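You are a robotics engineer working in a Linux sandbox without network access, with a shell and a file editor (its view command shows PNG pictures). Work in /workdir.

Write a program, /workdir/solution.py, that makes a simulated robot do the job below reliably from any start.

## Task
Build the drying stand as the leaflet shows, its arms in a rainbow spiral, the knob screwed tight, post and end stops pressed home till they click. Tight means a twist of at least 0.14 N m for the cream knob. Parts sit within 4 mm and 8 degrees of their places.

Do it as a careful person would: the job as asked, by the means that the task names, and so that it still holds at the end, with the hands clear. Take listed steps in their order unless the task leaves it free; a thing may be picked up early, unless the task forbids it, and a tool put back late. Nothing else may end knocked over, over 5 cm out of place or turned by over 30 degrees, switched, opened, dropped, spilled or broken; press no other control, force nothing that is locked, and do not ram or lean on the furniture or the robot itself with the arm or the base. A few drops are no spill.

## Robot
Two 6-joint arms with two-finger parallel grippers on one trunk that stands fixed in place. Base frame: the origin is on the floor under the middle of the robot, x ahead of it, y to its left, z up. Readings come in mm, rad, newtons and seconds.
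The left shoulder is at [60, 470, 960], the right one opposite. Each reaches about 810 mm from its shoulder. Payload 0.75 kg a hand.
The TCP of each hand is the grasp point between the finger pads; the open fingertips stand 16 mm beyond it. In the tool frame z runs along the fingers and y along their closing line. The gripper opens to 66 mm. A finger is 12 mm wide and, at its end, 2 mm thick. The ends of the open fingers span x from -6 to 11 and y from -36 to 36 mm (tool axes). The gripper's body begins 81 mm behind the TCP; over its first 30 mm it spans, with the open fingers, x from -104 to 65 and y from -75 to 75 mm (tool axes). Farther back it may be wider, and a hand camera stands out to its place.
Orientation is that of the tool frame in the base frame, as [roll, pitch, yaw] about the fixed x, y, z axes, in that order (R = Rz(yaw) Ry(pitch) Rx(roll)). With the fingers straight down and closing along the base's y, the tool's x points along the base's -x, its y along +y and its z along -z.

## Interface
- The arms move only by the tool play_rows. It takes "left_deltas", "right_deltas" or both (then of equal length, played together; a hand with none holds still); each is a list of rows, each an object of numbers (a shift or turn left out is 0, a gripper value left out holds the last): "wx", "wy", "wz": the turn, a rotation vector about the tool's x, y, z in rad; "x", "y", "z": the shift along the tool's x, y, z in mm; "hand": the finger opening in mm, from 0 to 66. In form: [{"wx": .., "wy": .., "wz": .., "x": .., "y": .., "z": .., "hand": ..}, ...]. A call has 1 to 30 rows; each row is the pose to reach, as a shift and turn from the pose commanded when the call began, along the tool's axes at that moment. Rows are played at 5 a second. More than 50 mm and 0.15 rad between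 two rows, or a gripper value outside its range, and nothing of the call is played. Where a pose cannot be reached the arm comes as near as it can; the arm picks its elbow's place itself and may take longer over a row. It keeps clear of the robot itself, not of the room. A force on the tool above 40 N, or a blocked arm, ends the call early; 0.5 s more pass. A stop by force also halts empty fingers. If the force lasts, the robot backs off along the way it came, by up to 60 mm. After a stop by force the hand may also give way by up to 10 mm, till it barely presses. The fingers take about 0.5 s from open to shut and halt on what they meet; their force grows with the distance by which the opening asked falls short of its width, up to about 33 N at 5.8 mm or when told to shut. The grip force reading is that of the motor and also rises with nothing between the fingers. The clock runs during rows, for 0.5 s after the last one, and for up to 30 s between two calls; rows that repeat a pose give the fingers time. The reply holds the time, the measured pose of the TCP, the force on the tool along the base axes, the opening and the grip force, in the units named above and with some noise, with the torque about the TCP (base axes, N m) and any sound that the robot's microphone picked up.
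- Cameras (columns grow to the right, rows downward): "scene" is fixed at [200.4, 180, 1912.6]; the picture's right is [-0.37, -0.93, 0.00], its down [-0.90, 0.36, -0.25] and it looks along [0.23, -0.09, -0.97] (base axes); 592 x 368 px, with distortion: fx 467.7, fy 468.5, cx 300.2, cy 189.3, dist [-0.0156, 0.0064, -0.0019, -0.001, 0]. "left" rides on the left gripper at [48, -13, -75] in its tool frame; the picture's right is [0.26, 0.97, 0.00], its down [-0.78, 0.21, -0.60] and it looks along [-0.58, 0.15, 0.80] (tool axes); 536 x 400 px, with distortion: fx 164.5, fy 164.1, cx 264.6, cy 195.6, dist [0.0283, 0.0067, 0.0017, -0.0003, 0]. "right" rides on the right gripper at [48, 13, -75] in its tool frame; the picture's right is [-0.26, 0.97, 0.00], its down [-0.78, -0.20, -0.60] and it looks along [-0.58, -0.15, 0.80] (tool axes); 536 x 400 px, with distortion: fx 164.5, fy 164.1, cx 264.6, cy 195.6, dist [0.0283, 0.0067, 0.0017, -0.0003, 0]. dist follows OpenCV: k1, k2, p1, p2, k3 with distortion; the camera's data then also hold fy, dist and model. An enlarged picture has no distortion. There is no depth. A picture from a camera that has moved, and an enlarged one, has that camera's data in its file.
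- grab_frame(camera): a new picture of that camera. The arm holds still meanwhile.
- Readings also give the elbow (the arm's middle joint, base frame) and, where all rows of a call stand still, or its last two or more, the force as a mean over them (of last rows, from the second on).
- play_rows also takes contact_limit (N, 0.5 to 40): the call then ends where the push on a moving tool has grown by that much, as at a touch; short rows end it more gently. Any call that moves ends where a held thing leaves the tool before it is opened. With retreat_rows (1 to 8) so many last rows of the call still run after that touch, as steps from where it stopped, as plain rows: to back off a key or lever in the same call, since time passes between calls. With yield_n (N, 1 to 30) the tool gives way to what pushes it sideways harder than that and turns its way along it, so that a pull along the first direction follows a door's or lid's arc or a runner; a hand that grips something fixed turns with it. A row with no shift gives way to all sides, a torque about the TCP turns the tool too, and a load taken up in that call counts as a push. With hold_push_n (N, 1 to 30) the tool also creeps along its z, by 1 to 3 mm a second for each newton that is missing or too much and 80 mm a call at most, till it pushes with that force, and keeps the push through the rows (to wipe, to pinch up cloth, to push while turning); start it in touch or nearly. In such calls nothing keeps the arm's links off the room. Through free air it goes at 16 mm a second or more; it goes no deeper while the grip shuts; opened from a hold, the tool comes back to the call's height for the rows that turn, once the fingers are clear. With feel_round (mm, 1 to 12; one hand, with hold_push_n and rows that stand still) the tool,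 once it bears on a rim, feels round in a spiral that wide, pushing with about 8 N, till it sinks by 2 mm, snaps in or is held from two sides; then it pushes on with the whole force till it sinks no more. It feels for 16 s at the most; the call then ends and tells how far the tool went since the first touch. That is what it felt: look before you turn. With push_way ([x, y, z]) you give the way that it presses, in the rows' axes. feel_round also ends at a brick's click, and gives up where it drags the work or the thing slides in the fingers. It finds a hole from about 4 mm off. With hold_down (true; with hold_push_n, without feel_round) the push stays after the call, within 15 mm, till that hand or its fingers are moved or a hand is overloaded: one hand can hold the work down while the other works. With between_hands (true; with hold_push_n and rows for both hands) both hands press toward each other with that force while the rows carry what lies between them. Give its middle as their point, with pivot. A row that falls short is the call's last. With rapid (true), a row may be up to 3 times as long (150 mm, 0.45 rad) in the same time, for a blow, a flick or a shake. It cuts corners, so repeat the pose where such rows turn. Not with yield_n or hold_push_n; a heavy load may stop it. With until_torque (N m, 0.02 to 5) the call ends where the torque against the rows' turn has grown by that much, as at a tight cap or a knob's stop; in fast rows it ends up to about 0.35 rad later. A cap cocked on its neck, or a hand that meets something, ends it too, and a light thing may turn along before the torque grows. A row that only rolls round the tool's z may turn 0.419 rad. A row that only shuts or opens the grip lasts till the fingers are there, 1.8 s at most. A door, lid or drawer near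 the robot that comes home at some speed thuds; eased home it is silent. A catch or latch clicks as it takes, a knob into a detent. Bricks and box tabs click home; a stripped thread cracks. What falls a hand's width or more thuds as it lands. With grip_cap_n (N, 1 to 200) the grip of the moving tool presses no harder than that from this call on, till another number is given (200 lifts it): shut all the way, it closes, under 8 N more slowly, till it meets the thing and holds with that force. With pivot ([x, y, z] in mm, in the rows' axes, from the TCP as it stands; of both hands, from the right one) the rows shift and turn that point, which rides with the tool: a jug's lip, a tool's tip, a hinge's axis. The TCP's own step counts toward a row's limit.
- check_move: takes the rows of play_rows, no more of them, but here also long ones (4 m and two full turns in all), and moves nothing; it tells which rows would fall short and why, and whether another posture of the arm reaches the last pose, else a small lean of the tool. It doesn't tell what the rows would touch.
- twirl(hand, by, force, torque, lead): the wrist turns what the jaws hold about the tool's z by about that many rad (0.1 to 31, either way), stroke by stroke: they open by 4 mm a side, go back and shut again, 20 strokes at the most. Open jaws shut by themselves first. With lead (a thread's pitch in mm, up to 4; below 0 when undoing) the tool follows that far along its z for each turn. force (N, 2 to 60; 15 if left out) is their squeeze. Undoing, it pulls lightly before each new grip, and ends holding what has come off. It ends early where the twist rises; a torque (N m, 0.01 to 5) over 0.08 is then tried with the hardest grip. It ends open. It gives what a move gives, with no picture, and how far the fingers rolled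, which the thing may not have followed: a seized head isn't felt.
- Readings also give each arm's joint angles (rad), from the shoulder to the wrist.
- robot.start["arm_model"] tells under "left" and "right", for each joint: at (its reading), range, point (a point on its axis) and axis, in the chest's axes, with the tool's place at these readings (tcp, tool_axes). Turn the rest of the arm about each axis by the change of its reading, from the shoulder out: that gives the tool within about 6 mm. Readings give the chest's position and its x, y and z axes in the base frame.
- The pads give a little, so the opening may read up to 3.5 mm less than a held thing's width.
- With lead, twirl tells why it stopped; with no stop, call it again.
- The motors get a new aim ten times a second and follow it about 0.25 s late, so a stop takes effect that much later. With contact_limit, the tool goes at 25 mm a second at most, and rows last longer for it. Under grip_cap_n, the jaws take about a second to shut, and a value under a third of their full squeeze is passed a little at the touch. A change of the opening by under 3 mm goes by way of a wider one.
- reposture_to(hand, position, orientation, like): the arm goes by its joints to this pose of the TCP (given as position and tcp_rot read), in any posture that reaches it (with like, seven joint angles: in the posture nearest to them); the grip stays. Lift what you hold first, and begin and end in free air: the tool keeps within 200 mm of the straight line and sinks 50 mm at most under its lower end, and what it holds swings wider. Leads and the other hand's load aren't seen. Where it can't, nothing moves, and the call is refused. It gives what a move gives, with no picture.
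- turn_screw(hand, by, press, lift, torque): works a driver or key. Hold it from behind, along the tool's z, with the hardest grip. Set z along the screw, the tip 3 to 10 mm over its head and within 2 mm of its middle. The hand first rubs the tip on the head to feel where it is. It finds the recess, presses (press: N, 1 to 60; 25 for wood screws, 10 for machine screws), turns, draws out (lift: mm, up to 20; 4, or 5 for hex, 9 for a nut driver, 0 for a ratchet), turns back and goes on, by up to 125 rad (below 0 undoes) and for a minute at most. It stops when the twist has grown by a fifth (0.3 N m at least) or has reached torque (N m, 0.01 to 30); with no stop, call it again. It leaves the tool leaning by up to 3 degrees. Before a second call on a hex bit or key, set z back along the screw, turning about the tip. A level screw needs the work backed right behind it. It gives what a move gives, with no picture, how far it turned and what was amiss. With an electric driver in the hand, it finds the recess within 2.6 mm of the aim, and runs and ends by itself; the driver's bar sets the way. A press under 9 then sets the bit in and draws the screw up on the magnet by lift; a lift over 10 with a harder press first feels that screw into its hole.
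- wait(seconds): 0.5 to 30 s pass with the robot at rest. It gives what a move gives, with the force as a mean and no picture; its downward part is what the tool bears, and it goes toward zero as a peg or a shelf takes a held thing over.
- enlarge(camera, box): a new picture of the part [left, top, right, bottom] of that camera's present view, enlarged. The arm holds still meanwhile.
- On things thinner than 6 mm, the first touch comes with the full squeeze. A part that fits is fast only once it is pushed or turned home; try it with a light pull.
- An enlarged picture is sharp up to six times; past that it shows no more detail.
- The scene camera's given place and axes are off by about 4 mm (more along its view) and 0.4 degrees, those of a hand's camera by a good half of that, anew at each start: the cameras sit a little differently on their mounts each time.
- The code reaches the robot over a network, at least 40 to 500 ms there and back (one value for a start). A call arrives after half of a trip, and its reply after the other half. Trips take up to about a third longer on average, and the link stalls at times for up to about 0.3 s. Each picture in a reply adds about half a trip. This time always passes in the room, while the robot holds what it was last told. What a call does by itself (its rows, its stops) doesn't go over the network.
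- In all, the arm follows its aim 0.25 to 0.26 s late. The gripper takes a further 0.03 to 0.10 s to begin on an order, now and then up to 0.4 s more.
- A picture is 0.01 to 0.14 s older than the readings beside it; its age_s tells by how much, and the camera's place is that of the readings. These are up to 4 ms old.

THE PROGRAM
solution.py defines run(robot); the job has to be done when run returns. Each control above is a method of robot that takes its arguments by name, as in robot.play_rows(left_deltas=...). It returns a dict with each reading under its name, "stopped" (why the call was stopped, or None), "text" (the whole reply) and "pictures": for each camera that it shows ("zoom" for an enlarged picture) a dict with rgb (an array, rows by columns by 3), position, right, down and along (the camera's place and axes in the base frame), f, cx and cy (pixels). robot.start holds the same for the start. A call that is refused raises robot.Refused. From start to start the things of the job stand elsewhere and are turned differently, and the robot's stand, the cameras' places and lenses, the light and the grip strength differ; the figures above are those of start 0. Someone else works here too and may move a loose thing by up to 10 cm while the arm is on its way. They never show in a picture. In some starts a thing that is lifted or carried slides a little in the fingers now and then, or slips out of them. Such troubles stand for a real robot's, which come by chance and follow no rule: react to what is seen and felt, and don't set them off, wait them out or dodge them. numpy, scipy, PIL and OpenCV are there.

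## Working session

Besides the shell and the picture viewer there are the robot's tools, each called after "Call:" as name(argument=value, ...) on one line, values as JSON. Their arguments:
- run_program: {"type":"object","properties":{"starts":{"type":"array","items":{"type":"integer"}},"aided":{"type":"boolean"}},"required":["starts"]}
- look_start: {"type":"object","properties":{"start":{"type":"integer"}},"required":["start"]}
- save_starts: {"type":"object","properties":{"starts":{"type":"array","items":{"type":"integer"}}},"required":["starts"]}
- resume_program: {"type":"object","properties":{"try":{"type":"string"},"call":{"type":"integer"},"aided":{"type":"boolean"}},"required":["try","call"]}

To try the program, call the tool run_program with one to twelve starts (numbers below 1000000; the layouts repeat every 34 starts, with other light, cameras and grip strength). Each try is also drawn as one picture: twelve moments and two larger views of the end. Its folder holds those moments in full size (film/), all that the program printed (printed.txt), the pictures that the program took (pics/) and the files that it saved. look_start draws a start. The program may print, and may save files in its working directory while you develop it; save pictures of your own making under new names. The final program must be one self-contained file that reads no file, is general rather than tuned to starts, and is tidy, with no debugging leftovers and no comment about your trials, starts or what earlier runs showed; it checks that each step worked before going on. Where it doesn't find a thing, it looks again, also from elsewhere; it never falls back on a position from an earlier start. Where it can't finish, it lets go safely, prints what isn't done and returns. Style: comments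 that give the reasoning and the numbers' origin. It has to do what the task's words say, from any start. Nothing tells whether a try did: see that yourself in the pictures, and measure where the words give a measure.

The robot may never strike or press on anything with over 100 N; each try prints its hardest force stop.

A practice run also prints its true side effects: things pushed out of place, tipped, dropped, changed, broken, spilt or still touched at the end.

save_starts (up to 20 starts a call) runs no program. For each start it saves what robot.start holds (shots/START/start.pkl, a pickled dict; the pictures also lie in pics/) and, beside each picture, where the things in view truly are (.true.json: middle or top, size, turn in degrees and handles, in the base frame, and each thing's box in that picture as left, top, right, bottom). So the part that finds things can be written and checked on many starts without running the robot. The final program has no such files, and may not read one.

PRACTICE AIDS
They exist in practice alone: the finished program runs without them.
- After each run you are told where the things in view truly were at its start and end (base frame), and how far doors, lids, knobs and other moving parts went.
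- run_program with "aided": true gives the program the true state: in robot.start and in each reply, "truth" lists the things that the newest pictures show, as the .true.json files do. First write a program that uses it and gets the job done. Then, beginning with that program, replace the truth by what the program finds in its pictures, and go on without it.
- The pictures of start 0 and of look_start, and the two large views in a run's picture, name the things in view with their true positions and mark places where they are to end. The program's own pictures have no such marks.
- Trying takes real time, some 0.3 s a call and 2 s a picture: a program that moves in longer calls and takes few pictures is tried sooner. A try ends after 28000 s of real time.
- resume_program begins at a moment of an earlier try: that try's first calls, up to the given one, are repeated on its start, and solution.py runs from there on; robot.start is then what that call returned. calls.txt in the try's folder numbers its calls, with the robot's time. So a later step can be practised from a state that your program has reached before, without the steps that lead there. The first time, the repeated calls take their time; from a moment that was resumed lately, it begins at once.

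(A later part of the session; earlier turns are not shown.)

Call:
run_program(starts=[2,5,6,7,8,11,14,18,19])

```text
start 2: the program ran to its end; ended at 2697 s after 1618 calls; force stops 0; side effects: stand knob is still touched; picture: runs/067_start2/film.png
truly, at the start (base frame, mm): cream stand foot middle [423.0, 65.0, 756.0], turned 1.0 degrees; white drip dish middle [515.0, 425.0, 745.0], turned -90.0 degrees; white sleeve middle [346.0, 179.0, 766.0], turned 167.0 degrees; red stand arm middle [345.0, -180.0, 747.0], turned -90.0 degrees; orange stand arm middle [251.0, 343.0, 747.0], turned -88.0 degrees; yellow stand arm middle [410.0, -180.0, 747.0], turned -90.0 degrees; green stand arm middle [435.0, 284.0, 747.0], turned -81.0 degrees; blue stand arm middle [280.0, -180.0, 747.0], turned -90.0 degrees; purple stand arm middle [364.0, 429.0, 747.0], turned 20.0 degrees; steel collar middle [353.0, -310.0, 740.0], turned -152.0 degrees; steel post middle [280.0, 83.0, 755.0], turned 176.0 degrees; white end stop middle [485.0, -110.0, 746.0], turned -90.0 degrees; white end stop middle [485.0, -160.0, 746.0], turned -90.0 degrees; white end stop middle [485.0, -210.0, 746.0], turned -90.0 degrees; white end stop middle [545.0, -110.0, 746.0], turned -90.0 degrees; white end stop middle [545.0, -160.0, 746.0], turned -90.0 degrees
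truly, at the end (base frame, mm): cream stand foot middle [445.0, -511.0, 750.0], turned 25.0 degrees; white drip dish middle [445.0, -511.0, 779.0], turned 164.0 degrees; white sleeve middle [446.0, -510.0, 803.0], turned 141.0 degrees; red stand arm middle [454.0, -457.0, 844.0], turned 81.0 degrees; orange stand arm middle [402.0, -477.0, 862.0], turned 142.0 degrees; yellow stand arm middle [394.0, -531.0, 879.0], turned -158.0 degrees; green stand arm middle [438.0, -566.0, 897.0], turned -98.0 degrees; blue stand arm middle [488.0, -546.0, 915.0], turned -39.0 degrees; purple stand arm middle [497.0, -492.0, 933.0], turned 20.0 degrees; steel collar middle [445.0, -511.0, 945.0], turned 13.0 degrees; white end stop middle [355.0, -440.0, 874.0], turned -128.0 degrees; white end stop middle [339.0, -554.0, 892.0], turned -140.0 degrees; white end stop middle [429.0, -625.0, 910.0], turned -161.0 degrees; white end stop middle [463.0, -397.0, 856.0], turned -98.0 degrees; white end stop middle [553.0, -471.0, 945.0], turned -20.0 degrees; cream knob middle [445.0, -511.0, 960.0], turned 60.0 degrees
EXC KeyboardInterrupt('dev time limit')

start 5: the program ran to its end; ended at 2165 s after 1135 calls; force stops 0; side effects: none; picture: runs/067_start5/film.png
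truly, at the start (base frame, mm): cream stand foot middle [475.0, 58.0, 756.0], turned 138.0 degrees; white drip dish middle [583.0, 420.0, 745.0], turned -113.0 degrees; white sleeve middle [309.0, 196.0, 766.0], turned 26.0 degrees; red stand arm middle [395.0, -230.0, 747.0], turned -90.0 degrees; orange stand arm middle [330.0, 310.0, 747.0], turned 90.0 degrees; yellow stand arm middle [460.0, -230.0, 747.0], turned -90.0 degrees; green stand arm middle [468.0, 350.0, 747.0], turned 89.0 degrees; blue stand arm middle [330.0, -230.0, 747.0], turned -90.0 degrees; purple stand arm middle [381.0, 256.0, 747.0], turned 88.0 degrees; steel collar middle [591.0, -280.0, 740.0], turned 88.0 degrees; steel post middle [330.0, 33.0, 755.0], turned 177.0 degrees; white end stop middle [536.0, -134.0, 746.0], turned 60.0 degrees; white end stop middle [535.0, -210.0, 746.0], turned -90.0 degrees; white end stop middle [535.0, -260.0, 746.0], turned -90.0 degrees; white end stop middle [595.0, -160.0, 746.0], turned -90.0 degrees; white end stop middle [595.0, -210.0, 746.0], turned -90.0 degrees
truly, at the end (base frame, mm): cream stand foot middle [438.0, -582.0, 750.0], turned 179.0 degrees; white drip dish middle [439.0, -583.0, 779.0], turned -20.0 degrees; white sleeve middle [439.0, -582.0, 803.0], turned -106.0 degrees; red stand arm middle [412.0, -630.0, 844.0], turned -119.0 degrees; orange stand arm middle [468.0, -629.0, 861.0], turned -58.0 degrees; yellow stand arm middle [493.0, -579.0, 879.0], turned 3.0 degrees; green stand arm middle [463.0, -533.0, 897.0], turned 64.0 degrees; blue stand arm middle [408.0, -536.0, 914.0], turned 123.0 degrees; purple stand arm middle [383.0, -584.0, 933.0], turned -178.0 degrees; steel collar middle [438.0, -582.0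, 945.0], turned 55.0 degrees; white end stop middle [500.0, -679.0, 873.0], turned 2.0 degrees; white end stop middle [323.0, -586.0, 943.0], turned -145.0 degrees; white end stop middle [376.0, -485.0, 925.0], turned -124.0 degrees; white end stop middle [383.0, -683.0, 856.0], turned -119.0 degrees; white end stop middle [489.0, -479.0, 908.0], turned -120.0 degrees; white end stop middle [633.0, -653.0, 739.0], turned -11.0 degrees
Not done: the yellow arm's stop is not in its place.

start 6: the program ran to its end; ended at 1101 s after 644 calls; force stops 0; side effects: none; picture: runs/067_start6/film.png
truly, at the start (base frame, mm): cream stand foot middle [526.0, 80.0, 756.0], turned 105.0 degrees; white drip dish middle [582.0, 406.0, 745.0], turned -84.0 degrees; white sleeve middle [346.0, 274.0, 766.0], turned -20.0 degrees; red stand arm middle [345.0, -180.0, 747.0], turned -90.0 degrees; orange stand arm middle [280.0, 360.0, 747.0], turned 90.0 degrees; yellow stand arm middle [410.0, -180.0, 747.0], turned -90.0 degrees; green stand arm middle [450.0, 221.0, 747.0], turned 6.0 degrees; blue stand arm middle [253.0, -196.0, 747.0], turned -69.0 degrees; purple stand arm middle [343.0, 392.0, 747.0], turned 81.0 degrees; steel collar middle [317.0, -50.0, 740.0], turned 110.0 degrees; steel post middle [280.0, 83.0, 755.0], turned 177.0 degrees; white end stop middle [485.0, -110.0, 746.0], turned -90.0 degrees; white end stop middle [485.0, -160.0, 746.0], turned -90.0 degrees; white end stop middle [485.0, -210.0, 746.0], turned -90.0 degrees; white end stop middle [545.0, -110.0, 746.0], turned -90.0 degrees; white end stop middle [545.0, -160.0, 746.0], turned -90.0 degrees
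truly, at the end (base frame, mm): cream stand foot middle [467.0, -510.0, 750.0], turned 96.0 degrees; white drip dish middle [467.0, -510.0, 779.0], turned 166.0 degrees; white sleeve middle [466.0, -510.0, 803.0], turned -48.0 degrees; red stand arm middle [472.0, -564.0, 843.0], turned -85.0 degrees; orange stand arm middle [517.0, -533.0, 860.0], turned -25.0 degrees; yellow stand arm middle [511.0, -478.0, 879.0], turned 36.0 degrees; green stand arm middle [461.0, -455.0, 897.0], turned 96.0 degrees; blue stand arm middle [431.0, -486.0, 916.0], turned 148.0 degrees; purple stand arm middle [343.0, 392.0, 747.0], turned 81.0 degrees; steel collar middle [296.0, -604.0, 734.0], turned 30.0 degrees; steel post middle [467.0, -510.0, 853.0], turned -84.0 degrees; white end stop middle [485.0, -110.0, 746.0], turned -90.0 degrees; white end stop middle [485.0, -160.0, 746.0], turned -90.0 degrees; white end stop middle [485.0, -210.0, 746.0], turned -90.0 degrees; white end stop middle [545.0, -110.0, 746.0], turned -90.0 degrees; white end stop middle [545.0, -160.0, 746.0], turned -90.0 degrees
Giving up: the blue is out of reach.
Not done: the blue is not in its place; the purple is not in its place; the collar is not in its place; the knob is not in its place; the red arm's stop is not in its place; the orange arm's stop is not in its place; the yellow arm's stop is not in its place; the green arm's stop is not in its place; the blue arm's stop is not in its place; the purple arm's stop is not in its place.

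start 7: the program ran to its end; ended at 2124 s after 1354 calls; force stops 0; side effects: none; picture: runs/067_start7/film.png
truly, at the start (base frame, mm): cream stand foot middle [538.0, 177.0, 756.0], turned -93.0 degrees; white drip dish middle [576.0, 441.0, 745.0], turned 157.0 degrees; white sleeve middle [472.0, 311.0, 766.0], turned 159.0 degrees; red stand arm middle [345.0, -180.0, 747.0], turned -90.0 degrees; orange stand arm middle [356.0, 483.0, 747.0], turned 21.0 degrees; yellow stand arm middle [410.0, -180.0, 747.0], turned -90.0 degrees; green stand arm middle [387.0, 155.0, 747.0], turned 72.0 degrees; blue stand arm middle [239.0, -169.0, 747.0], turned -79.0 degrees; purple stand arm middle [323.0, 319.0, 747.0], turned 118.0 degrees; steel collar middle [538.0, -4.0, 740.0], turned 10.0 degrees; steel post middle [280.0, 83.0, 755.0], turned 177.0 degrees; white end stop middle [485.0, -110.0, 746.0], turned -90.0 degrees; white end stop middle [485.0, -160.0, 746.0], turned -90.0 degrees; white end stop middle [467.0, -211.0, 746.0], turned 163.0 degrees; white end stop middle [545.0, -110.0, 746.0], turned -90.0 degrees; white end stop middle [545.0, -160.0, 746.0], turned -90.0 degrees
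truly, at the end (base frame, mm): cream stand foot middle [469.0, -519.0, 750.0], turned -127.0 degrees; white drip dish middle [468.0, -520.0, 779.0], turned 12.0 degrees; white sleeve middle [468.0, -519.0, 803.0], turned -32.0 degrees; red stand arm middle [437.0, -564.0, 844.0], turned -125.0 degrees; orange stand arm middle [492.0, -569.0, 861.0], turned -65.0 degrees; yellow stand arm middle [524.0, -524.0, 879.0], turned -5.0 degrees; green stand arm middle [500.0, -474.0, 897.0], turned 55.0 degrees; blue stand arm middle [445.0, -470.0, 915.0], turned 116.0 degrees; purple stand arm middle [414.0, -516.0, 933.0], turned 177.0 degrees; steel collar middle [468.0, -519.0, 946.0], turned -32.0 degrees; white end stop middle [419.0, -415.0, 925.0], turned -115.0 degrees; white end stop middle [354.0, -512.0, 944.0], turned -155.0 degrees; white end stop middle [535.0, -425.0, 908.0], turned 11.0 degrees; cream knob middle [469.0, -519.0, 962.0], turned 53.0 degrees; yellow sock middle [455.0, 644.0, 755.0], its own corners (two of the hem, then the upper outer ends) [[477.0, 672.0, 737.0], [448.0, 596.0, 738.0], [461.0, 597.0, 746.0], [399.0, 619.0, 752.0]], the middle of its top edge [452.0, 670.0, 762.0], 31% lying open; blue sock tray middle [460.0, 675.0, 750.0], turned 90.0 degrees
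The drying stand is built.

start 8: the program ran to its end; ended at 857 s after 573 calls; force stops 1, the hardest at 40 N; side effects: none; picture: runs/067_start8/film.png
truly, at the start (base frame, mm): cream stand foot middle [419.0, 133.0, 756.0], turned -66.0 degrees; white drip dish middle [507.0, 477.0, 745.0], turned -82.0 degrees; white sleeve middle [634.0, 364.0, 760.0], turned 90.0 degrees; red stand arm middle [345.0, -180.0, 747.0], turned -90.0 degrees; orange stand arm middle [280.0, 360.0, 747.0], turned 90.0 degrees; yellow stand arm middle [410.0, -180.0, 747.0], turned -90.0 degrees; green stand arm middle [410.0, 360.0, 747.0], turned 90.0 degrees; blue stand arm middle [270.0, -157.0, 747.0], turned -84.0 degrees; purple stand arm middle [345.0, 360.0, 747.0], turned 90.0 degrees; steel collar middle [582.0, 26.0, 740.0], turned 175.0 degrees; steel post middle [280.0, 83.0, 755.0], turned 177.0 degrees; white end stop middle [485.0, -110.0, 746.0], turned -90.0 degrees; white end stop middle [485.0, -160.0, 746.0], turned -90.0 degrees; white end stop middle [485.0, -210.0, 746.0], turned -90.0 degrees; white end stop middle [545.0, -110.0, 746.0], turned -90.0 degrees; white end stop middle [545.0, -160.0, 746.0], turned -90.0 degrees
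truly, at the end (base frame, mm): cream stand foot middle [466.0, -480.0, 750.0], turned -48.0 degrees; white drip dish middle [466.0, -481.0, 779.0], turned 116.0 degrees; white sleeve middle [466.0, -481.0, 803.0], turned -26.0 degrees; red stand arm middle [449.0, -532.0, 844.0], turned -109.0 degrees; orange stand arm middle [503.0, -521.0, 862.0], turned -48.0 degrees; yellow stand arm middle [520.0, -469.0, 879.0], turned 11.0 degrees; green stand arm middle [484.0, -428.0, 897.0], turned 71.0 degrees; blue stand arm middle [430.0, -439.0, 914.0], turned 131.0 degrees; purple stand arm middle [345.0, -17.0, 747.0], turned -120.0 degrees; steel collar middle [582.0, 26.0, 740.0], turned 175.0 degrees; steel post middle [466.0, -480.0, 853.0], turned -109.0 degrees; white end stop middle [485.0, -110.0, 746.0], turned -90.0 degrees; white end stop middle [485.0, -160.0, 746.0], turned -90.0 degrees; white end stop middle [485.0, -210.0, 746.0], turned -90.0 degrees; white end stop middle [545.0, -110.0, 746.0], turned -90.0 degrees; white end stop middle [545.0, -160.0, 746.0], turned -90.0 degrees
Giving up: the purple is out of reach.
Not done: the purple is not in its place; the collar is not in its place; the knob is not in its place; the red arm's stop is not in its place; the orange arm's stop is not in its place; the yellow arm's stop is not in its place; the green arm's stop is not in its place; the blue arm's stop is not in its place; the purple arm's stop is not in its place.

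start 11: the program ran to its end; ended at 1880 s after 1226 calls; force stops 0; side effects: none; picture: runs/067_start11/film.png
truly, at the start (base frame, mm): cream stand foot middle [498.0, 4.0, 756.0], turned -178.0 degrees; white drip dish middle [600.0, 226.0, 745.0], turned 2.0 degrees; white sleeve middle [602.0, -2.0, 766.0], turned -157.0 degrees; red stand arm middle [395.0, -280.0, 747.0], turned -90.0 degrees; orange stand arm middle [329.0, 271.0, 747.0], turned -20.0 degrees; yellow stand arm middle [460.0, -280.0, 747.0], turned -90.0 degrees; green stand arm middle [460.0, 260.0, 747.0], turned 90.0 degrees; blue stand arm middle [332.0, -252.0, 747.0], turned -104.0 degrees; purple stand arm middle [406.0, 151.0, 747.0], turned -2.0 degrees; steel collar middle [408.0, -445.0, 739.0], turned -60.0 degrees; steel post middle [330.0, -17.0, 755.0], turned 176.0 degrees; white end stop middle [537.0, -178.0, 746.0], turned 40.0 degrees; white end stop middle [535.0, -260.0, 746.0], turned -90.0 degrees; white end stop middle [506.0, -351.0, 746.0], turned 14.0 degrees; white end stop middle [595.0, -210.0, 746.0], turned -90.0 degrees; white end stop middle [595.0, -260.0, 746.0], turned -90.0 degrees
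truly, at the end (base frame, mm): cream stand foot middle [438.0, -629.0, 750.0], turned -129.0 degrees; white drip dish middle [439.0, -629.0, 779.0], turned -178.0 degrees; red stand arm middle [472.0, -586.0, 844.0], turned 52.0 degrees; orange stand arm middle [417.0, -578.0, 862.0], turned 113.0 degrees; yellow stand arm middle [384.0, -622.0, 879.0], turned 173.0 degrees; purple stand arm middle [493.0, -635.0, 933.0], turned -6.0 degrees; white end stop middle [394.0, -523.0, 874.0], turned -127.0 degrees; white end stop middle [324.0, -615.0, 892.0], turned -46.0 degrees; white end stop middle [553.0, -641.0, 943.0], turned -135.0 degrees; white end stop middle [509.0, -539.0, 856.0], turned -8.0 degrees; yellow sock middle [505.0, 544.0, 755.0], its own corners (two of the hem, then the upper outer ends) [[527.0, 572.0, 737.0], [498.0, 496.0, 738.0], [511.0, 497.0, 746.0], [449.0, 519.0, 752.0]], the middle of its top edge [502.0, 570.0, 762.0], 31% lying open; yellow sock middle [511.0, 621.0, 753.0], its own corners (two of the hem, then the upper outer ends) [[581.0, 625.0, 740.0], [487.0, 651.0, 756.0], [493.0, 614.0, 736.0], [488.0, 574.0, 738.0]], the middle of its top edge [544.0, 612.0, 767.0], 32% lying open; blue sock tray middle [510.0, 575.0, 750.0], turned 90.0 degrees
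The drying stand is built.

start 14: the program ran to its end; ended at 889 s after 505 calls; force stops 0; side effects: none; picture: runs/067_start14/film.png
truly, at the start (base frame, mm): cream stand foot middle [571.0, -98.0, 756.0], turned 49.0 degrees; white drip dish middle [557.0, 187.0, 745.0], turned 179.0 degrees; white sleeve middle [605.0, 68.0, 766.0], turned -176.0 degrees; red stand arm middle [395.0, -330.0, 747.0], turned -90.0 degrees; orange stand arm middle [379.0, 110.0, 747.0], turned 3.0 degrees; yellow stand arm middle [460.0, -330.0, 747.0], turned -90.0 degrees; green stand arm middle [460.0, 210.0, 747.0], turned 90.0 degrees; blue stand arm middle [274.0, -231.0, 746.0], turned -90.0 degrees; purple stand arm middle [343.0, 233.0, 747.0], turned 117.0 degrees; steel collar middle [440.0, -481.0, 740.0], turned -103.0 degrees; steel post middle [330.0, -67.0, 755.0], turned 176.0 degrees; white end stop middle [535.0, -260.0, 746.0], turned -90.0 degrees; white end stop middle [535.0, -310.0, 746.0], turned -90.0 degrees; white end stop middle [520.0, -380.0, 746.0], turned -149.0 degrees; white end stop middle [595.0, -260.0, 746.0], turned -90.0 degrees; white end stop middle [595.0, -310.0, 746.0], turned -90.0 degrees
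truly, at the end (base frame, mm): cream stand foot middle [394.0, -684.0, 750.0], turned 9.0 degrees; white drip dish middle [393.0, -684.0, 779.0], turned 57.0 degrees; white sleeve middle [393.0, -685.0, 803.0], turned 131.0 degrees; red stand arm middle [411.0, -632.0, 842.0], turned 72.0 degrees; orange stand arm middle [357.0, -643.0, 860.0], turned 132.0 degrees; yellow stand arm middle [340.0, -695.0, 879.0], turned -168.0 degrees; green stand arm middle [401.0, 0.0, 747.0], turned -89.0 degrees; blue stand arm middle [274.0, -231.0, 746.0], turned -90.0 degrees; steel collar middle [509.0, -447.0, 740.0], turned -78.0 degrees; steel post middle [394.0, -684.0, 853.0], turned 72.0 degrees; white end stop middle [535.0, -260.0, 746.0], turned -90.0 degrees; white end stop middle [535.0, -310.0, 746.0], turned -90.0 degrees; white end stop middle [520.0, -380.0, 746.0], turned -149.0 degrees; white end stop middle [595.0, -260.0, 746.0], turned -90.0 degrees; white end stop middle [595.0, -310.0, 746.0], turned -90.0 degrees; white end stop middle [575.0, -421.0, 746.0], turned 90.0 degrees
Giving up: the green is out of reach.
Not done: the green is not in its place; the blue is not in its place; the purple is not in its place; the collar is not in its place; the knob is not in its place; the red arm's stop is not in its place; the orange arm's stop is not in its place; the yellow arm's stop is not in its place; the green arm's stop is not in its place; the blue arm's stop is not in its place; the purple arm's stop is not in its place.

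start 18: the program ran to its end; ended at 778 s after 518 calls; force stops 0; side effects: stand post on the floor; stand sleeve on the floor; stand red on the floor; picture: runs/067_start18/film.png
truly, at the start (base frame, mm): cream stand foot middle [570.0, 157.0, 756.0], turned 170.0 degrees; white drip dish middle [650.0, 487.0, 745.0], turned 10.0 degrees; white sleeve middle [432.0, 180.0, 766.0], turned -110.0 degrees; red stand arm middle [445.0, -180.0, 747.0], turned -90.0 degrees; orange stand arm middle [363.0, 312.0, 747.0], turned -112.0 degrees; yellow stand arm middle [510.0, -180.0, 747.0], turned -90.0 degrees; green stand arm middle [510.0, 360.0, 747.0], turned 90.0 degrees; blue stand arm middle [380.0, -180.0, 747.0], turned -90.0 degrees; purple stand arm middle [445.0, 360.0, 747.0], turned 90.0 degrees; steel collar middle [501.0, -342.0, 740.0], turned -80.0 degrees; steel post middle [380.0, 83.0, 755.0], turned 177.0 degrees; white end stop middle [564.0, -72.0, 746.0], turned -20.0 degrees; white end stop middle [585.0, -160.0, 746.0], turned -90.0 degrees; white end stop middle [585.0, -210.0, 746.0], turned -90.0 degrees; white end stop middle [663.0, -80.0, 746.0], turned -142.0 degrees; white end stop middle [645.0, -160.0, 746.0], turned -90.0 degrees
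truly, at the end (base frame, mm): cream stand foot middle [470.0, -531.0, 750.0], turned -163.0 degrees; white drip dish middle [480.0, -602.0, 757.0], turned 85.0 degrees; white sleeve middle [272.0, -1429.0, 12.0], turned 37.0 degrees; orange stand arm middle [497.0, -287.0, 747.0], turned -179.0 degrees; yellow stand arm middle [359.0, -417.0, 741.0], turned -89.0 degrees; green stand arm middle [510.0, 360.0, 747.0], turned 90.0 degrees; blue stand arm middle [380.0, -180.0, 747.0], turned -90.0 degrees; purple stand arm middle [445.0, 360.0, 747.0], turned 90.0 degrees; steel collar middle [357.0, -65.0, 740.0], turned 50.0 degrees; white end stop middle [619.0, -302.0, 746.0], turned -1.0 degrees; white end stop middle [585.0, -160.0, 746.0], turned -90.0 degrees; white end stop middle [585.0, -210.0, 746.0], turned -90.0 degrees; white end stop middle [663.0, -80.0, 746.0], turned -142.0 degrees; white end stop middle [645.0, -160.0, 746.0], turned -90.0 degrees; white end stop middle [667.0, -274.0, 746.0], turned -8.0 degrees; cream knob middle [458.0, -96.0, 747.0], turned 4.0 degrees
Giving up: the stand is not to be seen.
Not done: the orange is not in its place; the yellow is not in its place; the green is not in its place; the blue is not in its place; the purple is not in its place; the collar is not in its place; the knob is not in its place; the red arm's stop is not in its place; the orange arm's stop is not in its place; the yellow arm's stop is not in its place; the green arm's stop is not in its place; the blue arm's stop is not in its place; the purple arm's stop is not in its place; the post is not fast.

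start 19: the program ran to its end; ended at 768 s after 527 calls; force stops 0; side effects: none; picture: runs/067_start19/film.png
truly, at the start (base frame, mm): cream stand foot middle [503.0, 17.0, 756.0], turned -173.0 degrees; white drip dish middle [651.0, 436.0, 745.0], turned -48.0 degrees; white sleeve middle [721.0, 188.0, 742.0], turned -86.0 degrees; red stand arm middle [445.0, -230.0, 747.0], turned -90.0 degrees; orange stand arm middle [348.0, 400.0, 747.0], turned 79.0 degrees; yellow stand arm middle [510.0, -230.0, 747.0], turned -90.0 degrees; green stand arm middle [513.0, 250.0, 747.0], turned 40.0 degrees; blue stand arm middle [361.0, -258.0, 747.0], turned -104.0 degrees; purple stand arm middle [398.0, 234.0, 747.0], turned 80.0 degrees; steel collar middle [498.0, -331.0, 740.0], turned -96.0 degrees; steel post middle [380.0, 33.0, 755.0], turned 176.0 degrees; white end stop middle [598.0, -147.0, 746.0], turned -109.0 degrees; white end stop middle [585.0, -210.0, 746.0], turned -90.0 degrees; white end stop middle [585.0, -260.0, 746.0], turned -90.0 degrees; white end stop middle [645.0, -160.0, 746.0], turned -90.0 degrees; white end stop middle [645.0, -210.0, 746.0], turned -90.0 degrees
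truly, at the end (base frame, mm): cream stand foot middle [476.0, -567.0, 750.0], turned -137.0 degrees; white drip dish middle [476.0, -566.0, 779.0], turned 66.0 degrees; white sleeve middle [476.0, -568.0, 803.0], turned 83.0 degrees; red stand arm middle [487.0, -621.0, 842.0], turned -78.0 degrees; orange stand arm middle [528.0, -584.0, 860.0], turned -18.0 degrees; yellow stand arm middle [623.0, -624.0, 741.0], turned 31.0 degrees; green stand arm middle [511.0, 251.0, 747.0], turned 40.0 degrees; blue stand arm middle [360.0, -258.0, 747.0], turned -104.0 degrees; purple stand arm middle [396.0, 235.0, 747.0], turned 81.0 degrees; steel collar middle [358.0, -134.0, 740.0], turned -56.0 degrees; steel post middle [476.0, -567.0, 853.0], turned -78.0 degrees; white end stop middle [597.0, -146.0, 746.0], turned -108.0 degrees; white end stop middle [584.0, -209.0, 746.0], turned -90.0 degrees; white end stop middle [585.0, -259.0, 746.0], turned -90.0 degrees; white end stop middle [644.0, -159.0, 746.0], turned -90.0 degrees; white end stop middle [644.0, -209.0, 746.0], turned -90.0 degrees
Giving up: the yellow is out of reach.
Not done: the yellow is not in its place; the green is not in its place; the blue is not in its place; the purple is not in its place; the collar is not in its place; the knob is not in its place; the red arm's stop is not in its place; the orange arm's stop is not in its place; the yellow arm's stop is not in its place; the green arm's stop is not in its place; the blue arm's stop is not in its place; the purple arm's stop is not in its place.
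```

```bash
cd /workdir; for d in $(ls -d runs/067_* | sort -V); do echo == $d; grep "TROUBLE\|UNDONE\|END real\|Error\|REFUSED" $d/log.txt | cut -c1-150 | head -24; grep -c RESYNC $d/log.txt; done
```

```text
== runs/067_start2
 192 TROUBLE the post doesn't go in
 600 TROUBLE the fingers missed the collar
 603 TROUBLE the collar is not where it was
    job.work(); note('UNDONE',job.undone())
1619 END real 5402 clock 2697.10
60
== runs/067_start5
 391 TROUBLE the right hand was stopped: stopped in row 10 (right hand): the force on the tool changed by as much as was asked; the commanded pose now
 406 TROUBLE the right hand was stopped: stopped in row 8 (right hand): the force on the tool changed by as much as was asked; the commanded pose now 
 609 TROUBLE the purple sits too high
 872 REFUSED play_rows row 1 steps farther than a row can; nothing moved
 872 TROUBLE Traceback (most recent call last):
 904 TROUBLE the yellow arm's stop is not where it was
 921 TROUBLE the yellow arm's stop is out of reach
 922 TROUBLE the yellow arm's stop is out of reach
 922 TROUBLE the yellow arm's stop is out of reach
 922 TROUBLE the yellow arm's stop is out of reach
1133 TROUBLE the yellow arm's stop is out of reach
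1133 TROUBLE the yellow arm's stop is out of reach
1133 TROUBLE the yellow arm's stop is out of reach
1133 TROUBLE the yellow arm's stop is out of reach
1133 TROUBLE the yellow arm's stop is out of reach
1133 TROUBLE the yellow arm's stop is out of reach
1135 UNDONE ["the yellow arm's stop is not in its place"]
1135 END real 3004 clock 2164.80
89
== runs/067_start6
 184 TROUBLE the seat of the post is not where it was
 201 TROUBLE the seat of the post is not where it was
 507 TROUBLE the right hand was stopped: stopped in row 8 (right hand): the force on the tool changed by as much as was asked; the commanded pose now 
 559 TROUBLE the blue is not where it was
 642 TROUBLE the blue is out of reach
 642 TROUBLE the blue is out of reach
 642 TROUBLE the blue is out of reach
 642 TROUBLE the blue is out of reach
 642 TROUBLE the blue is out of reach
 644 UNDONE ['the blue is not in its place', 'the purple is not in its place', 'the collar is not in its place', 'the knob is not in its place', "the 
 644 END real 1388 clock 1101.00
55
== runs/067_start7
 382 TROUBLE the right hand was stopped: stopped in row 8 (right hand): the force on the tool changed by as much as was asked; the commanded pose now 
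 447 TROUBLE the green slipped from the fingers
 497 TROUBLE the right hand was stopped: stopped in row 5 (right hand): the force on the tool changed by as much as was asked; the commanded pose now 
 519 TROUBLE the green sticks on its way down
 524 TROUBLE the seat of the green is not where it was
 577 TROUBLE the blue is not where it was
 900 REFUSED play_rows row 1 steps farther than a row can; nothing moved
 900 TROUBLE Traceback (most recent call last):
 976 TROUBLE the yellow arm's stop doesn't go in
 983 TROUBLE the seat of the yellow arm's stop is not where it was
1066 TROUBLE the green arm's stop doesn't go in
1354 UNDONE []
1354 END real 3304 clock 2124.10
79
== runs/067_start8
 116 TROUBLE the foot slipped from the fingers
 201 TROUBLE the post doesn't go in
 310 TROUBLE the sleeve is not where it was
 570 TROUBLE the purple is out of reach
 571 TROUBLE the purple is out of reach
 571 TROUBLE the purple is out of reach
 571 TROUBLE the purple is out of reach
 571 TROUBLE the purple is out of reach
 571 TROUBLE the purple is out of reach
 573 UNDONE ['the purple is not in its place', 'the collar is not in its place', 'the knob is not in its place', "the red arm's stop is not in its pla
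 573 END real 1076 clock 856.60
23
== runs/067_start11
 262 TROUBLE the dish is not where it was
 447 TROUBLE the green is not where it was
 484 TROUBLE the green doesn't go in
 555 TROUBLE the purple is not where it was
 587 TROUBLE the purple doesn't go in
1150 TROUBLE the blue arm's stop doesn't go in
1226 UNDONE []
1226 END real 3226 clock 1880.30
59
== runs/067_start14
 408 TROUBLE the orange doesn't go in
 425 TROUBLE the right hand was stopped: stopped in row 5 (right hand): the force on the tool changed by as much as was asked; the commanded pose now 
 502 TROUBLE the green is out of reach
 503 TROUBLE the green is out of reach
 503 TROUBLE the green is out of reach
 503 TROUBLE the green is out of reach
 503 TROUBLE the green is out of reach
 503 TROUBLE the green is out of reach
 505 UNDONE ['the green is not in its place', 'the blue is not in its place', 'the purple is not in its place', 'the collar is not in its place', 'the
 505 END real 1064 clock 888.60
52
== runs/067_start18
 224 TROUBLE the seat of the post is not where it was
 463 TROUBLE the right hand was stopped: stopped in row 4 (right hand): the force on the tool changed by as much as was asked; the commanded pose now 
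 486 TROUBLE the orange sticks on its way down
 491 TROUBLE the seat of the orange is not where it was
 496 REFUSED play_rows row 1 steps farther than a row can; nothing moved
 496 TROUBLE Traceback (most recent call last):
 503 TROUBLE the stand is not to be seen
 509 TROUBLE the stand is not to be seen
 518 UNDONE ['the orange is not in its place', 'the yellow is not in its place', 'the green is not in its place', 'the blue is not in its place', 'the
 518 END real 978 clock 778.30
51
== runs/067_start19
 326 REFUSED play_rows row 1 steps farther than a row can; nothing moved
 326 TROUBLE Traceback (most recent call last):
 386 TROUBLE the right hand was stopped: stopped in row 8 (right hand): the force on the tool changed by as much as was asked; the commanded pose now 
 402 TROUBLE the right hand was stopped: stopped in row 7 (right hand): the force on the tool changed by as much as was asked; the commanded pose now 
 442 TROUBLE the orange is not where it was
 486 TROUBLE the right hand was stopped: stopped in row 9 (right hand): the force on the tool changed by as much as was asked; the commanded pose now 
 504 TROUBLE the right hand was stopped: stopped in row 9 (right hand): the force on the tool changed by as much as was asked; the commanded pose now 
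 524 TROUBLE the yellow is out of reach
 525 TROUBLE the yellow is out of reach
 525 TROUBLE the yellow is out of reach
 525 TROUBLE the yellow is out of reach
 525 TROUBLE the yellow is out of reach
 525 TROUBLE the yellow is out of reach
 527 UNDONE ['the yellow is not in its place', 'the green is not in its place', 'the blue is not in its place', 'the purple is not in its place', 'the
 527 END real 1016 clock 767.90
67
```

```bash
cd /workdir; grep -h "RESYNC" runs/067_start19/log.txt | head -40 | cut -c1-110; grep -h "REPLY" runs/067_*/log.txt | grep -v "heard\|stopped in" | cut -c1-260 | head -12; awk '$1>=376 && $1<=388' runs/067_start19/log.txt | cut -c1-170
```

```text
  73 RESYNC [-9.3 24.7 -9.4 9.6 30.0 1.4] [4.7 -22.7 19.4 -8.7 -11.6 -3.5]
  74 RESYNC [-4.9 -14.8 29.3 -8.8 -18.4 12.2] [-6.4 16.1 -20.2 10.6 36.1 -16.1]
  78 RESYNC [16.8 -17.0 26.3 -15.6 -15.8 -1.6] [-18.9 17.9 -20.1 16.7 22.6 6.1]
 118 RESYNC [-11.0 24.5 -7.7 0.0 22.2 1.3] [4.7 -24.0 17.5 1.3 -6.5 -4.2]
 121 RESYNC [6.2 -15.8 -17.2 32.3 -16.4 -12.8] [-7.3 10.5 6.3 -30.2 2.5 12.8]
 126 RESYNC [1.4 31.5 6.1 -7.7 16.5 -2.3] [-7.1 -30.2 3.5 4.3 -2.9 -0.4]
 128 RESYNC [2.0 -34.1 6.6 -33.6 -16.5 25.8] [-2.4 40.0 -1.1 32.7 20.8 -29.2]
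 136 RESYNC [-4.2 32.4 5.9 -17.1 5.6 0.5] [-49.4 -18.2 17.2 -3.7 10.3 -13.6]
 139 RESYNC [2.3 -23.0 -2.8 1.7 -6.9 12.5] [-2.9 12.7 -0.1 -0.5 8.1 -13.3]
 145 RESYNC [-1.4 -28.1 4.9 -3.1 -23.8 -3.3] [-1.3 24.5 -15.1 1.9 11.1 5.0]
 150 RESYNC [4.5 18.3 -3.9 3.1 20.8 2.8] [-7.0 6.8 7.1 -0.4 -30.2 -6.4]
 152 RESYNC [-2.3 21.0 -1.5 0.2 8.4 3.4] [-51.5 -19.5 21.0 -8.5 15.0 -4.6]
 158 RESYNC [0.8 -30.4 5.0 -11.8 -21.7 -1.6] [1.7 26.6 -14.8 11.8 9.5 4.1]
 166 RESYNC [-2.7 24.1 0.5 -15.8 22.3 20.9] [-66.5 -17.7 16.5 -1.3 -5.5 -23.6]
 181 RESYNC [7.1 -4.8 -16.1 11.4 -2.4 -10.9] [-30.9 -1.7 3.3 -16.7 -8.0 14.7]
 194 RESYNC [-2.4 22.9 -8.0 1.8 17.9 0.8] [2.6 -23.6 16.6 -0.6 -3.8 -3.9]
 196 RESYNC [2.8 -21.1 20.8 -10.9 -14.6 12.0] [-1.8 19.1 -14.0 10.4 23.2 -17.0]
 203 RESYNC [-2.2 -30.5 22.4 15.2 -9.9 -11.7] [-4.3 29.8 -29.9 -12.6 0.7 15.8]
 207 RESYNC [-20.7 4.7 -10.9 8.9 3.7 -14.9] [5.4 -3.6 4.4 -8.4 -13.5 16.8]
 208 RESYNC [32.9 23.4 1.9 -10.3 13.5 14.9] [-20.0 -15.9 9.2 8.8 -2.3 -12.6]
 211 RESYNC [-17.4 -20.3 8.9 10.8 -20.8 -8.8] [14.9 15.3 -15.6 -8.6 14.6 9.7]
 214 RESYNC [12.6 24.6 -16.7 -12.8 27.1 5.7] [-6.5 -30.5 22.4 12.4 -16.5 -4.0]
 239 RESYNC [-17.6 -13.1 24.1 11.8 -20.1 -29.1] [16.5 9.3 -26.9 -12.6 20.6 25.9]
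 240 RESYNC [-11.2 -0.3 -35.6 14.9 18.0 -6.0] [6.5 -1.6 27.2 -14.1 -28.0 4.2]
 258 RESYNC [-9.1 2.5 -47.9 -15.4 19.7 14.9] [-1.3 -4.5 39.1 16.4 -30.9 -17.2]
 263 RESYNC [-3.3 -3.8 26.9 18.1 -11.5 -22.3] [-5.2 18.3 -28.7 -19.5 2.5 19.9]
 279 RESYNC [17.2 -25.1 22.6 -13.3 -17.8 13.3] [-9.6 22.8 -30.5 8.7 8.2 -17.4]
 283 RESYNC [-17.9 21.0 -13.8 12.8 24.8 -11.0] [10.9 -19.2 20.0 -10.3 -17.5 13.8]
 287 RESYNC [21.1 -16.6 7.7 -7.3 -22.7 9.4] [-14.7 15.0 -11.0 7.0 19.3 -7.6]
 289 RESYNC [-22.1 16.9 -5.8 10.2 16.9 -7.4] [12.0 -17.8 12.2 -8.5 -7.4 7.7]
 315 RESYNC [19.6 18.3 -12.7 -1.4 12.7 -7.5] [-8.1 -25.8 17.2 1.4 -1.0 7.5]
 317 RESYNC [-8.3 -16.6 33.0 10.7 -7.1 -18.1] [17.0 16.6 -24.5 -13.3 18.8 21.0]
 320 RESYNC [-22.5 -20.3 -3.7 10.1 -17.6 3.3] [15.8 18.8 -4.6 -6.0 6.3 -3.7]
 321 RESYNC [21.7 13.2 1.6 -6.1 8.1 -5.1] [-3.5 11.6 6.0 1.6 -11.5 1.3]
 323 RESYNC [16.5 18.0 -1.1 4.2 12.3 -7.8] [-2.5 -20.0 8.2 -7.5 -0.1 3.4]
 325 RESYNC [3.5 50.4 -54.8 -29.1 20.7 60.0] [-2.1 -49.8 62.2 29.5 -11.8 -62.4]
 348 RESYNC [-18.0 -12.4 7.3 0.3 -5.4 -0.9] [6.8 13.6 -12.3 2.7 -1.8 0.6]
 350 RESYNC [21.6 6.3 -4.0 -3.5 7.3 2.4] [-7.4 5.9 12.0 -2.6 -8.0 -6.6]
 355 RESYNC [-17.1 1.3 -0.8 12.1 -6.8 -1.9] [-0.9 1.0 -6.0 -5.7 -0.3 2.7]
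 360 RESYNC [18.2 -34.8 37.7 12.4 -28.4 0.1] [-18.6 30.9 -47.7 -13.4 15.7 3.2]
 376   base 0.61 0.61 [1.2 -0.5 1.2] [-0.1 0.2 -0.5]
 377    move right 8 [-6.0 9.1 8.3 -0.4 4.3 -3.5] bias [-20.9 -8.0 -3.3 8.1 5.9 1.7] [0.4 0.3 1.3]
 378   hold red 0.79 [0.4 -0.1 -0.0 0.4 -0.3 0.1] 7.70
 379   base 0.57 0.46 [0.9 -0.5 -0.3] [-0.1 0.2 -0.5]
 380 RESYNC [2.7 -27.3 7.4 -2.4 -18.7 -2.2] [-0.7 22.4 -17.4 5.6 8.3 4.3]
 380    move right 3 [-4.7 13.0 -10.4 3.6 6.3 -0.2] bias [-23.3 -4.4 -0.0 7.9 7.6 0.3] [-6.8 2.0 -2.9]
 381    move right 3 [1.1 -19.7 5.4 -3.1 -12.6 -0.2] bias [-25.1 0.8 -4.2 9.4 10.1 0.2] [1.4 -0.6 1.9]
 381    enter [-1.1 0.7 -2.2] [0.3 -0.1 -1.5] [1.4 -0.6 1.9]
 382    enter [0.2 0.9 -11.3] [2.6 -1.5 0.9] [-5.7 2.7 -1.5]
 383 RESYNC [3.3 33.6 1.1 4.8 24.7 4.8] [5.6 -30.5 10.5 -5.0 -10.5 -10.2]
 383    move right 3 [2.8 -21.1 3.6 -3.0 -8.5 -5.7] bias [-25.1 0.8 -4.2 9.4 5.1 0.2] [8.2 -4.2 1.3]
 383    lower [-1.1 0.7 96.3] [-3.3 3.6 -0.3] [8.2 -4.2 1.3]
 384    move right 3 [0.0 9.8 7.8 -1.2 -5.7 6.9] bias [-25.1 0.8 -4.2 9.4 5.1 0.2] [3.2 -1.7 2.1]
 384    lower [0.5 -0.1 88.5] [-1.0 0.1 -2.3] [3.2 -1.7 2.1]
 385 REPLY stopped in row 8 (right hand): the force on the tool changed by as much as was asked
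 385    move right 7 [2.4 31.0 6.8 -6.4 -17.5 -0.2] bias [-25.1 0.8 -4.2 9.4 5.1 0.2] [1.2 -1.3 4.1]
 386    move right 11 [1.5 10.7 -8.5 2.9 13.5 -3.6] bias [-25.1 0.8 -4.2 9.4 5.1 0.2] [-0.5 0.5 -3.7]
 386 TROUBLE the right hand was stopped: stopped in row 8 (right hand): the force on the tool changed by as much as was asked; the commanded pose now lies on the row's li
 387    move right 4 [-0.1 15.7 -18.9 3.2 15.5 -1.1] bias [-25.1 0.8 -4.2 9.4 5.1 0.2] [-0.7 -0.8 -3.8]
 388 CHECKPOINT red held clock 557.40 real 764
 388   lookout [-21.7 -12.5 12.0]
 388   lookout [12.5 21.7 12.0]
```

```bash
cd /workdir; cp /tmp/src_c9/b_arm.py src/b_arm.py; cat > lg <<'E'
#!/bin/bash
# lg RUN_start from to
grep -v "   move\|settle\|RESYNC\|lookout\|CHECKPOINT" /workdir/runs/$1/log.txt | awk -v a=$2 -v b=$3 '$1>=a && $1<=b' | cut -c1-${4:-125}
E
chmod +x lg; for s in 5 7 18 19; do grep -A16 "TROUBLE Traceback" runs/067_start$s/log.txt | grep "File\|Error\|Refused" | sed 's/.*src.//' | tr '\n' ';' | cut -c1-400; echo; done; ./lg 067_start8 548 571; ./lg 067_start14 484 503; ./kk 067_start2 | tail -n +2 | cut -c1-200 | head -60
```

```text
i_job.py", line 277, in persist;j_stand.py", line 404, in fit_stop;j_stand.py", line 214, in mount;i_job.py", line 157, in fetch;h_hand.py", line 174, in take;h_hand.py", line 161, in grab;

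i_job.py", line 277, in persist;j_stand.py", line 404, in fit_stop;j_stand.py", line 214, in mount;i_job.py", line 157, in fetch;h_hand.py", line 174, in take;h_hand.py", line 161, in grab;

i_job.py", line 277, in persist;j_stand.py", line 206, in mount;j_stand.py", line 354, in find_stand;h_hand.py", line 125, in look_round;h_hand.py", line 32, in travel;h_hand.py", line 21, in move;

i_job.py", line 277, in persist;j_stand.py", line 214, in mount;i_job.py", line 156, in fetch;i_job.py", line 189, in call;h_hand.py", line 95, in park;h_hand.py", line 32, in travel;

 548    lower [0.1 -0.3 0.8] [-0.3 0.7 -3.8] [-1.5 1.0 7.9]
 552   look_at blue 0.67 0.67 [0.7 1.1 -0.3] [-2.0 -0.8 -1.4]
 552   seated [-0.0 0.2 1.6 0.8 2.0 -1.3]
 552 STEP purple
 552 fetch purple None ('left', np.float64(0.6))
 555   look_at purple 0.77 0.77 [0.3 -0.5 0.7] [0.2 1.3 -0.0]
 557   look_at purple 0.76 0.74 [0.1 -0.1 -0.1] [0.1 0.7 -0.0]
 559   look_at purple 0.72 0.67 [0.1 -0.1 0.0] [0.1 -0.3 0.0]
 560   closed 7.80
 562   hold purple 0.73 [0.5 -0.7 -0.2 0.2 -0.2 0.3] 7.80
 565   hold purple 0.75 [1.5 0.8 0.5 -2.1 -0.2 -0.5] 7.80
 570   look_at purple 0.59 0.59 [-4.7 -3.7 -5.0] [2.8 0.7 -0.0]
 570 fetch purple None None
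 570 TROUBLE the purple is out of reach
 571 fetch purple None None
 571 TROUBLE the purple is out of reach
 571 fetch purple None None
 571 TROUBLE the purple is out of reach
 571 fetch purple None None
 571 TROUBLE the purple is out of reach
 571 fetch purple None None
 571 TROUBLE the purple is out of reach
 571 fetch purple None None
 571 TROUBLE the purple is out of reach
 485   look_at green 0.79 0.79 [-0.3 -0.7 0.6] [0.3 1.6 0.0]
 487   look_at green 0.74 0.71 [0.1 -0.2 -0.2] [0.1 0.2 0.0]
 491   look_at green 0.72 0.68 [0.1 -0.1 -0.2] [0.2 0.0 0.0]
 492   closed 7.80
 494   hold green 0.61 [1.0 1.0 2.3 0.2 0.4 -0.9] 7.80
 497   hold green 0.63 [-0.6 -1.7 -1.9 -0.7 -0.9 1.7] 7.80
 502   look_at green 0.47 0.47 [-7.3 -0.2 -6.2] [-3.6 -1.8 1.0]
 502 fetch green None None
 502 TROUBLE the green is out of reach
 503 fetch green None None
 503 TROUBLE the green is out of reach
 503 fetch green None None
 503 TROUBLE the green is out of reach
 503 fetch green None None
 503 TROUBLE the green is out of reach
 503 fetch green None None
 503 TROUBLE the green is out of reach
 503 fetch green None None
 503 TROUBLE the green is out of reach
675 K(-1.1 0.5 6.3) SF q2.69 M0.06 op31.10
683 K(-1.4 0.2 5.3) SF q2.69 M0.08 op30.80
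692 K(-1.3 0.4 4.2) SF q2.70 M0.08 op31.50
700 K(-1.4 0.4 3.2) SF q2.69 M0.08 op31.50
709 K(-1.3 0.6 2.2) SF q2.69 M0.09 op31.10
718 K(-1.1 0.4 1.0) SF q2.69 M0.10 op31.10
727 K(-1.2 0.7 -0.1) SF q2.70 M0.08 op31.10
736 K(-1.3 0.4 -1.3) SF q2.70 M0.09 op31.10
744 K(-1.3 0.5 -2.0) ST q-2.21 M-0.19 op30.10
756 K(-1.1 0.5 -2.0) 10 11 5 14 16 6 15 18
```

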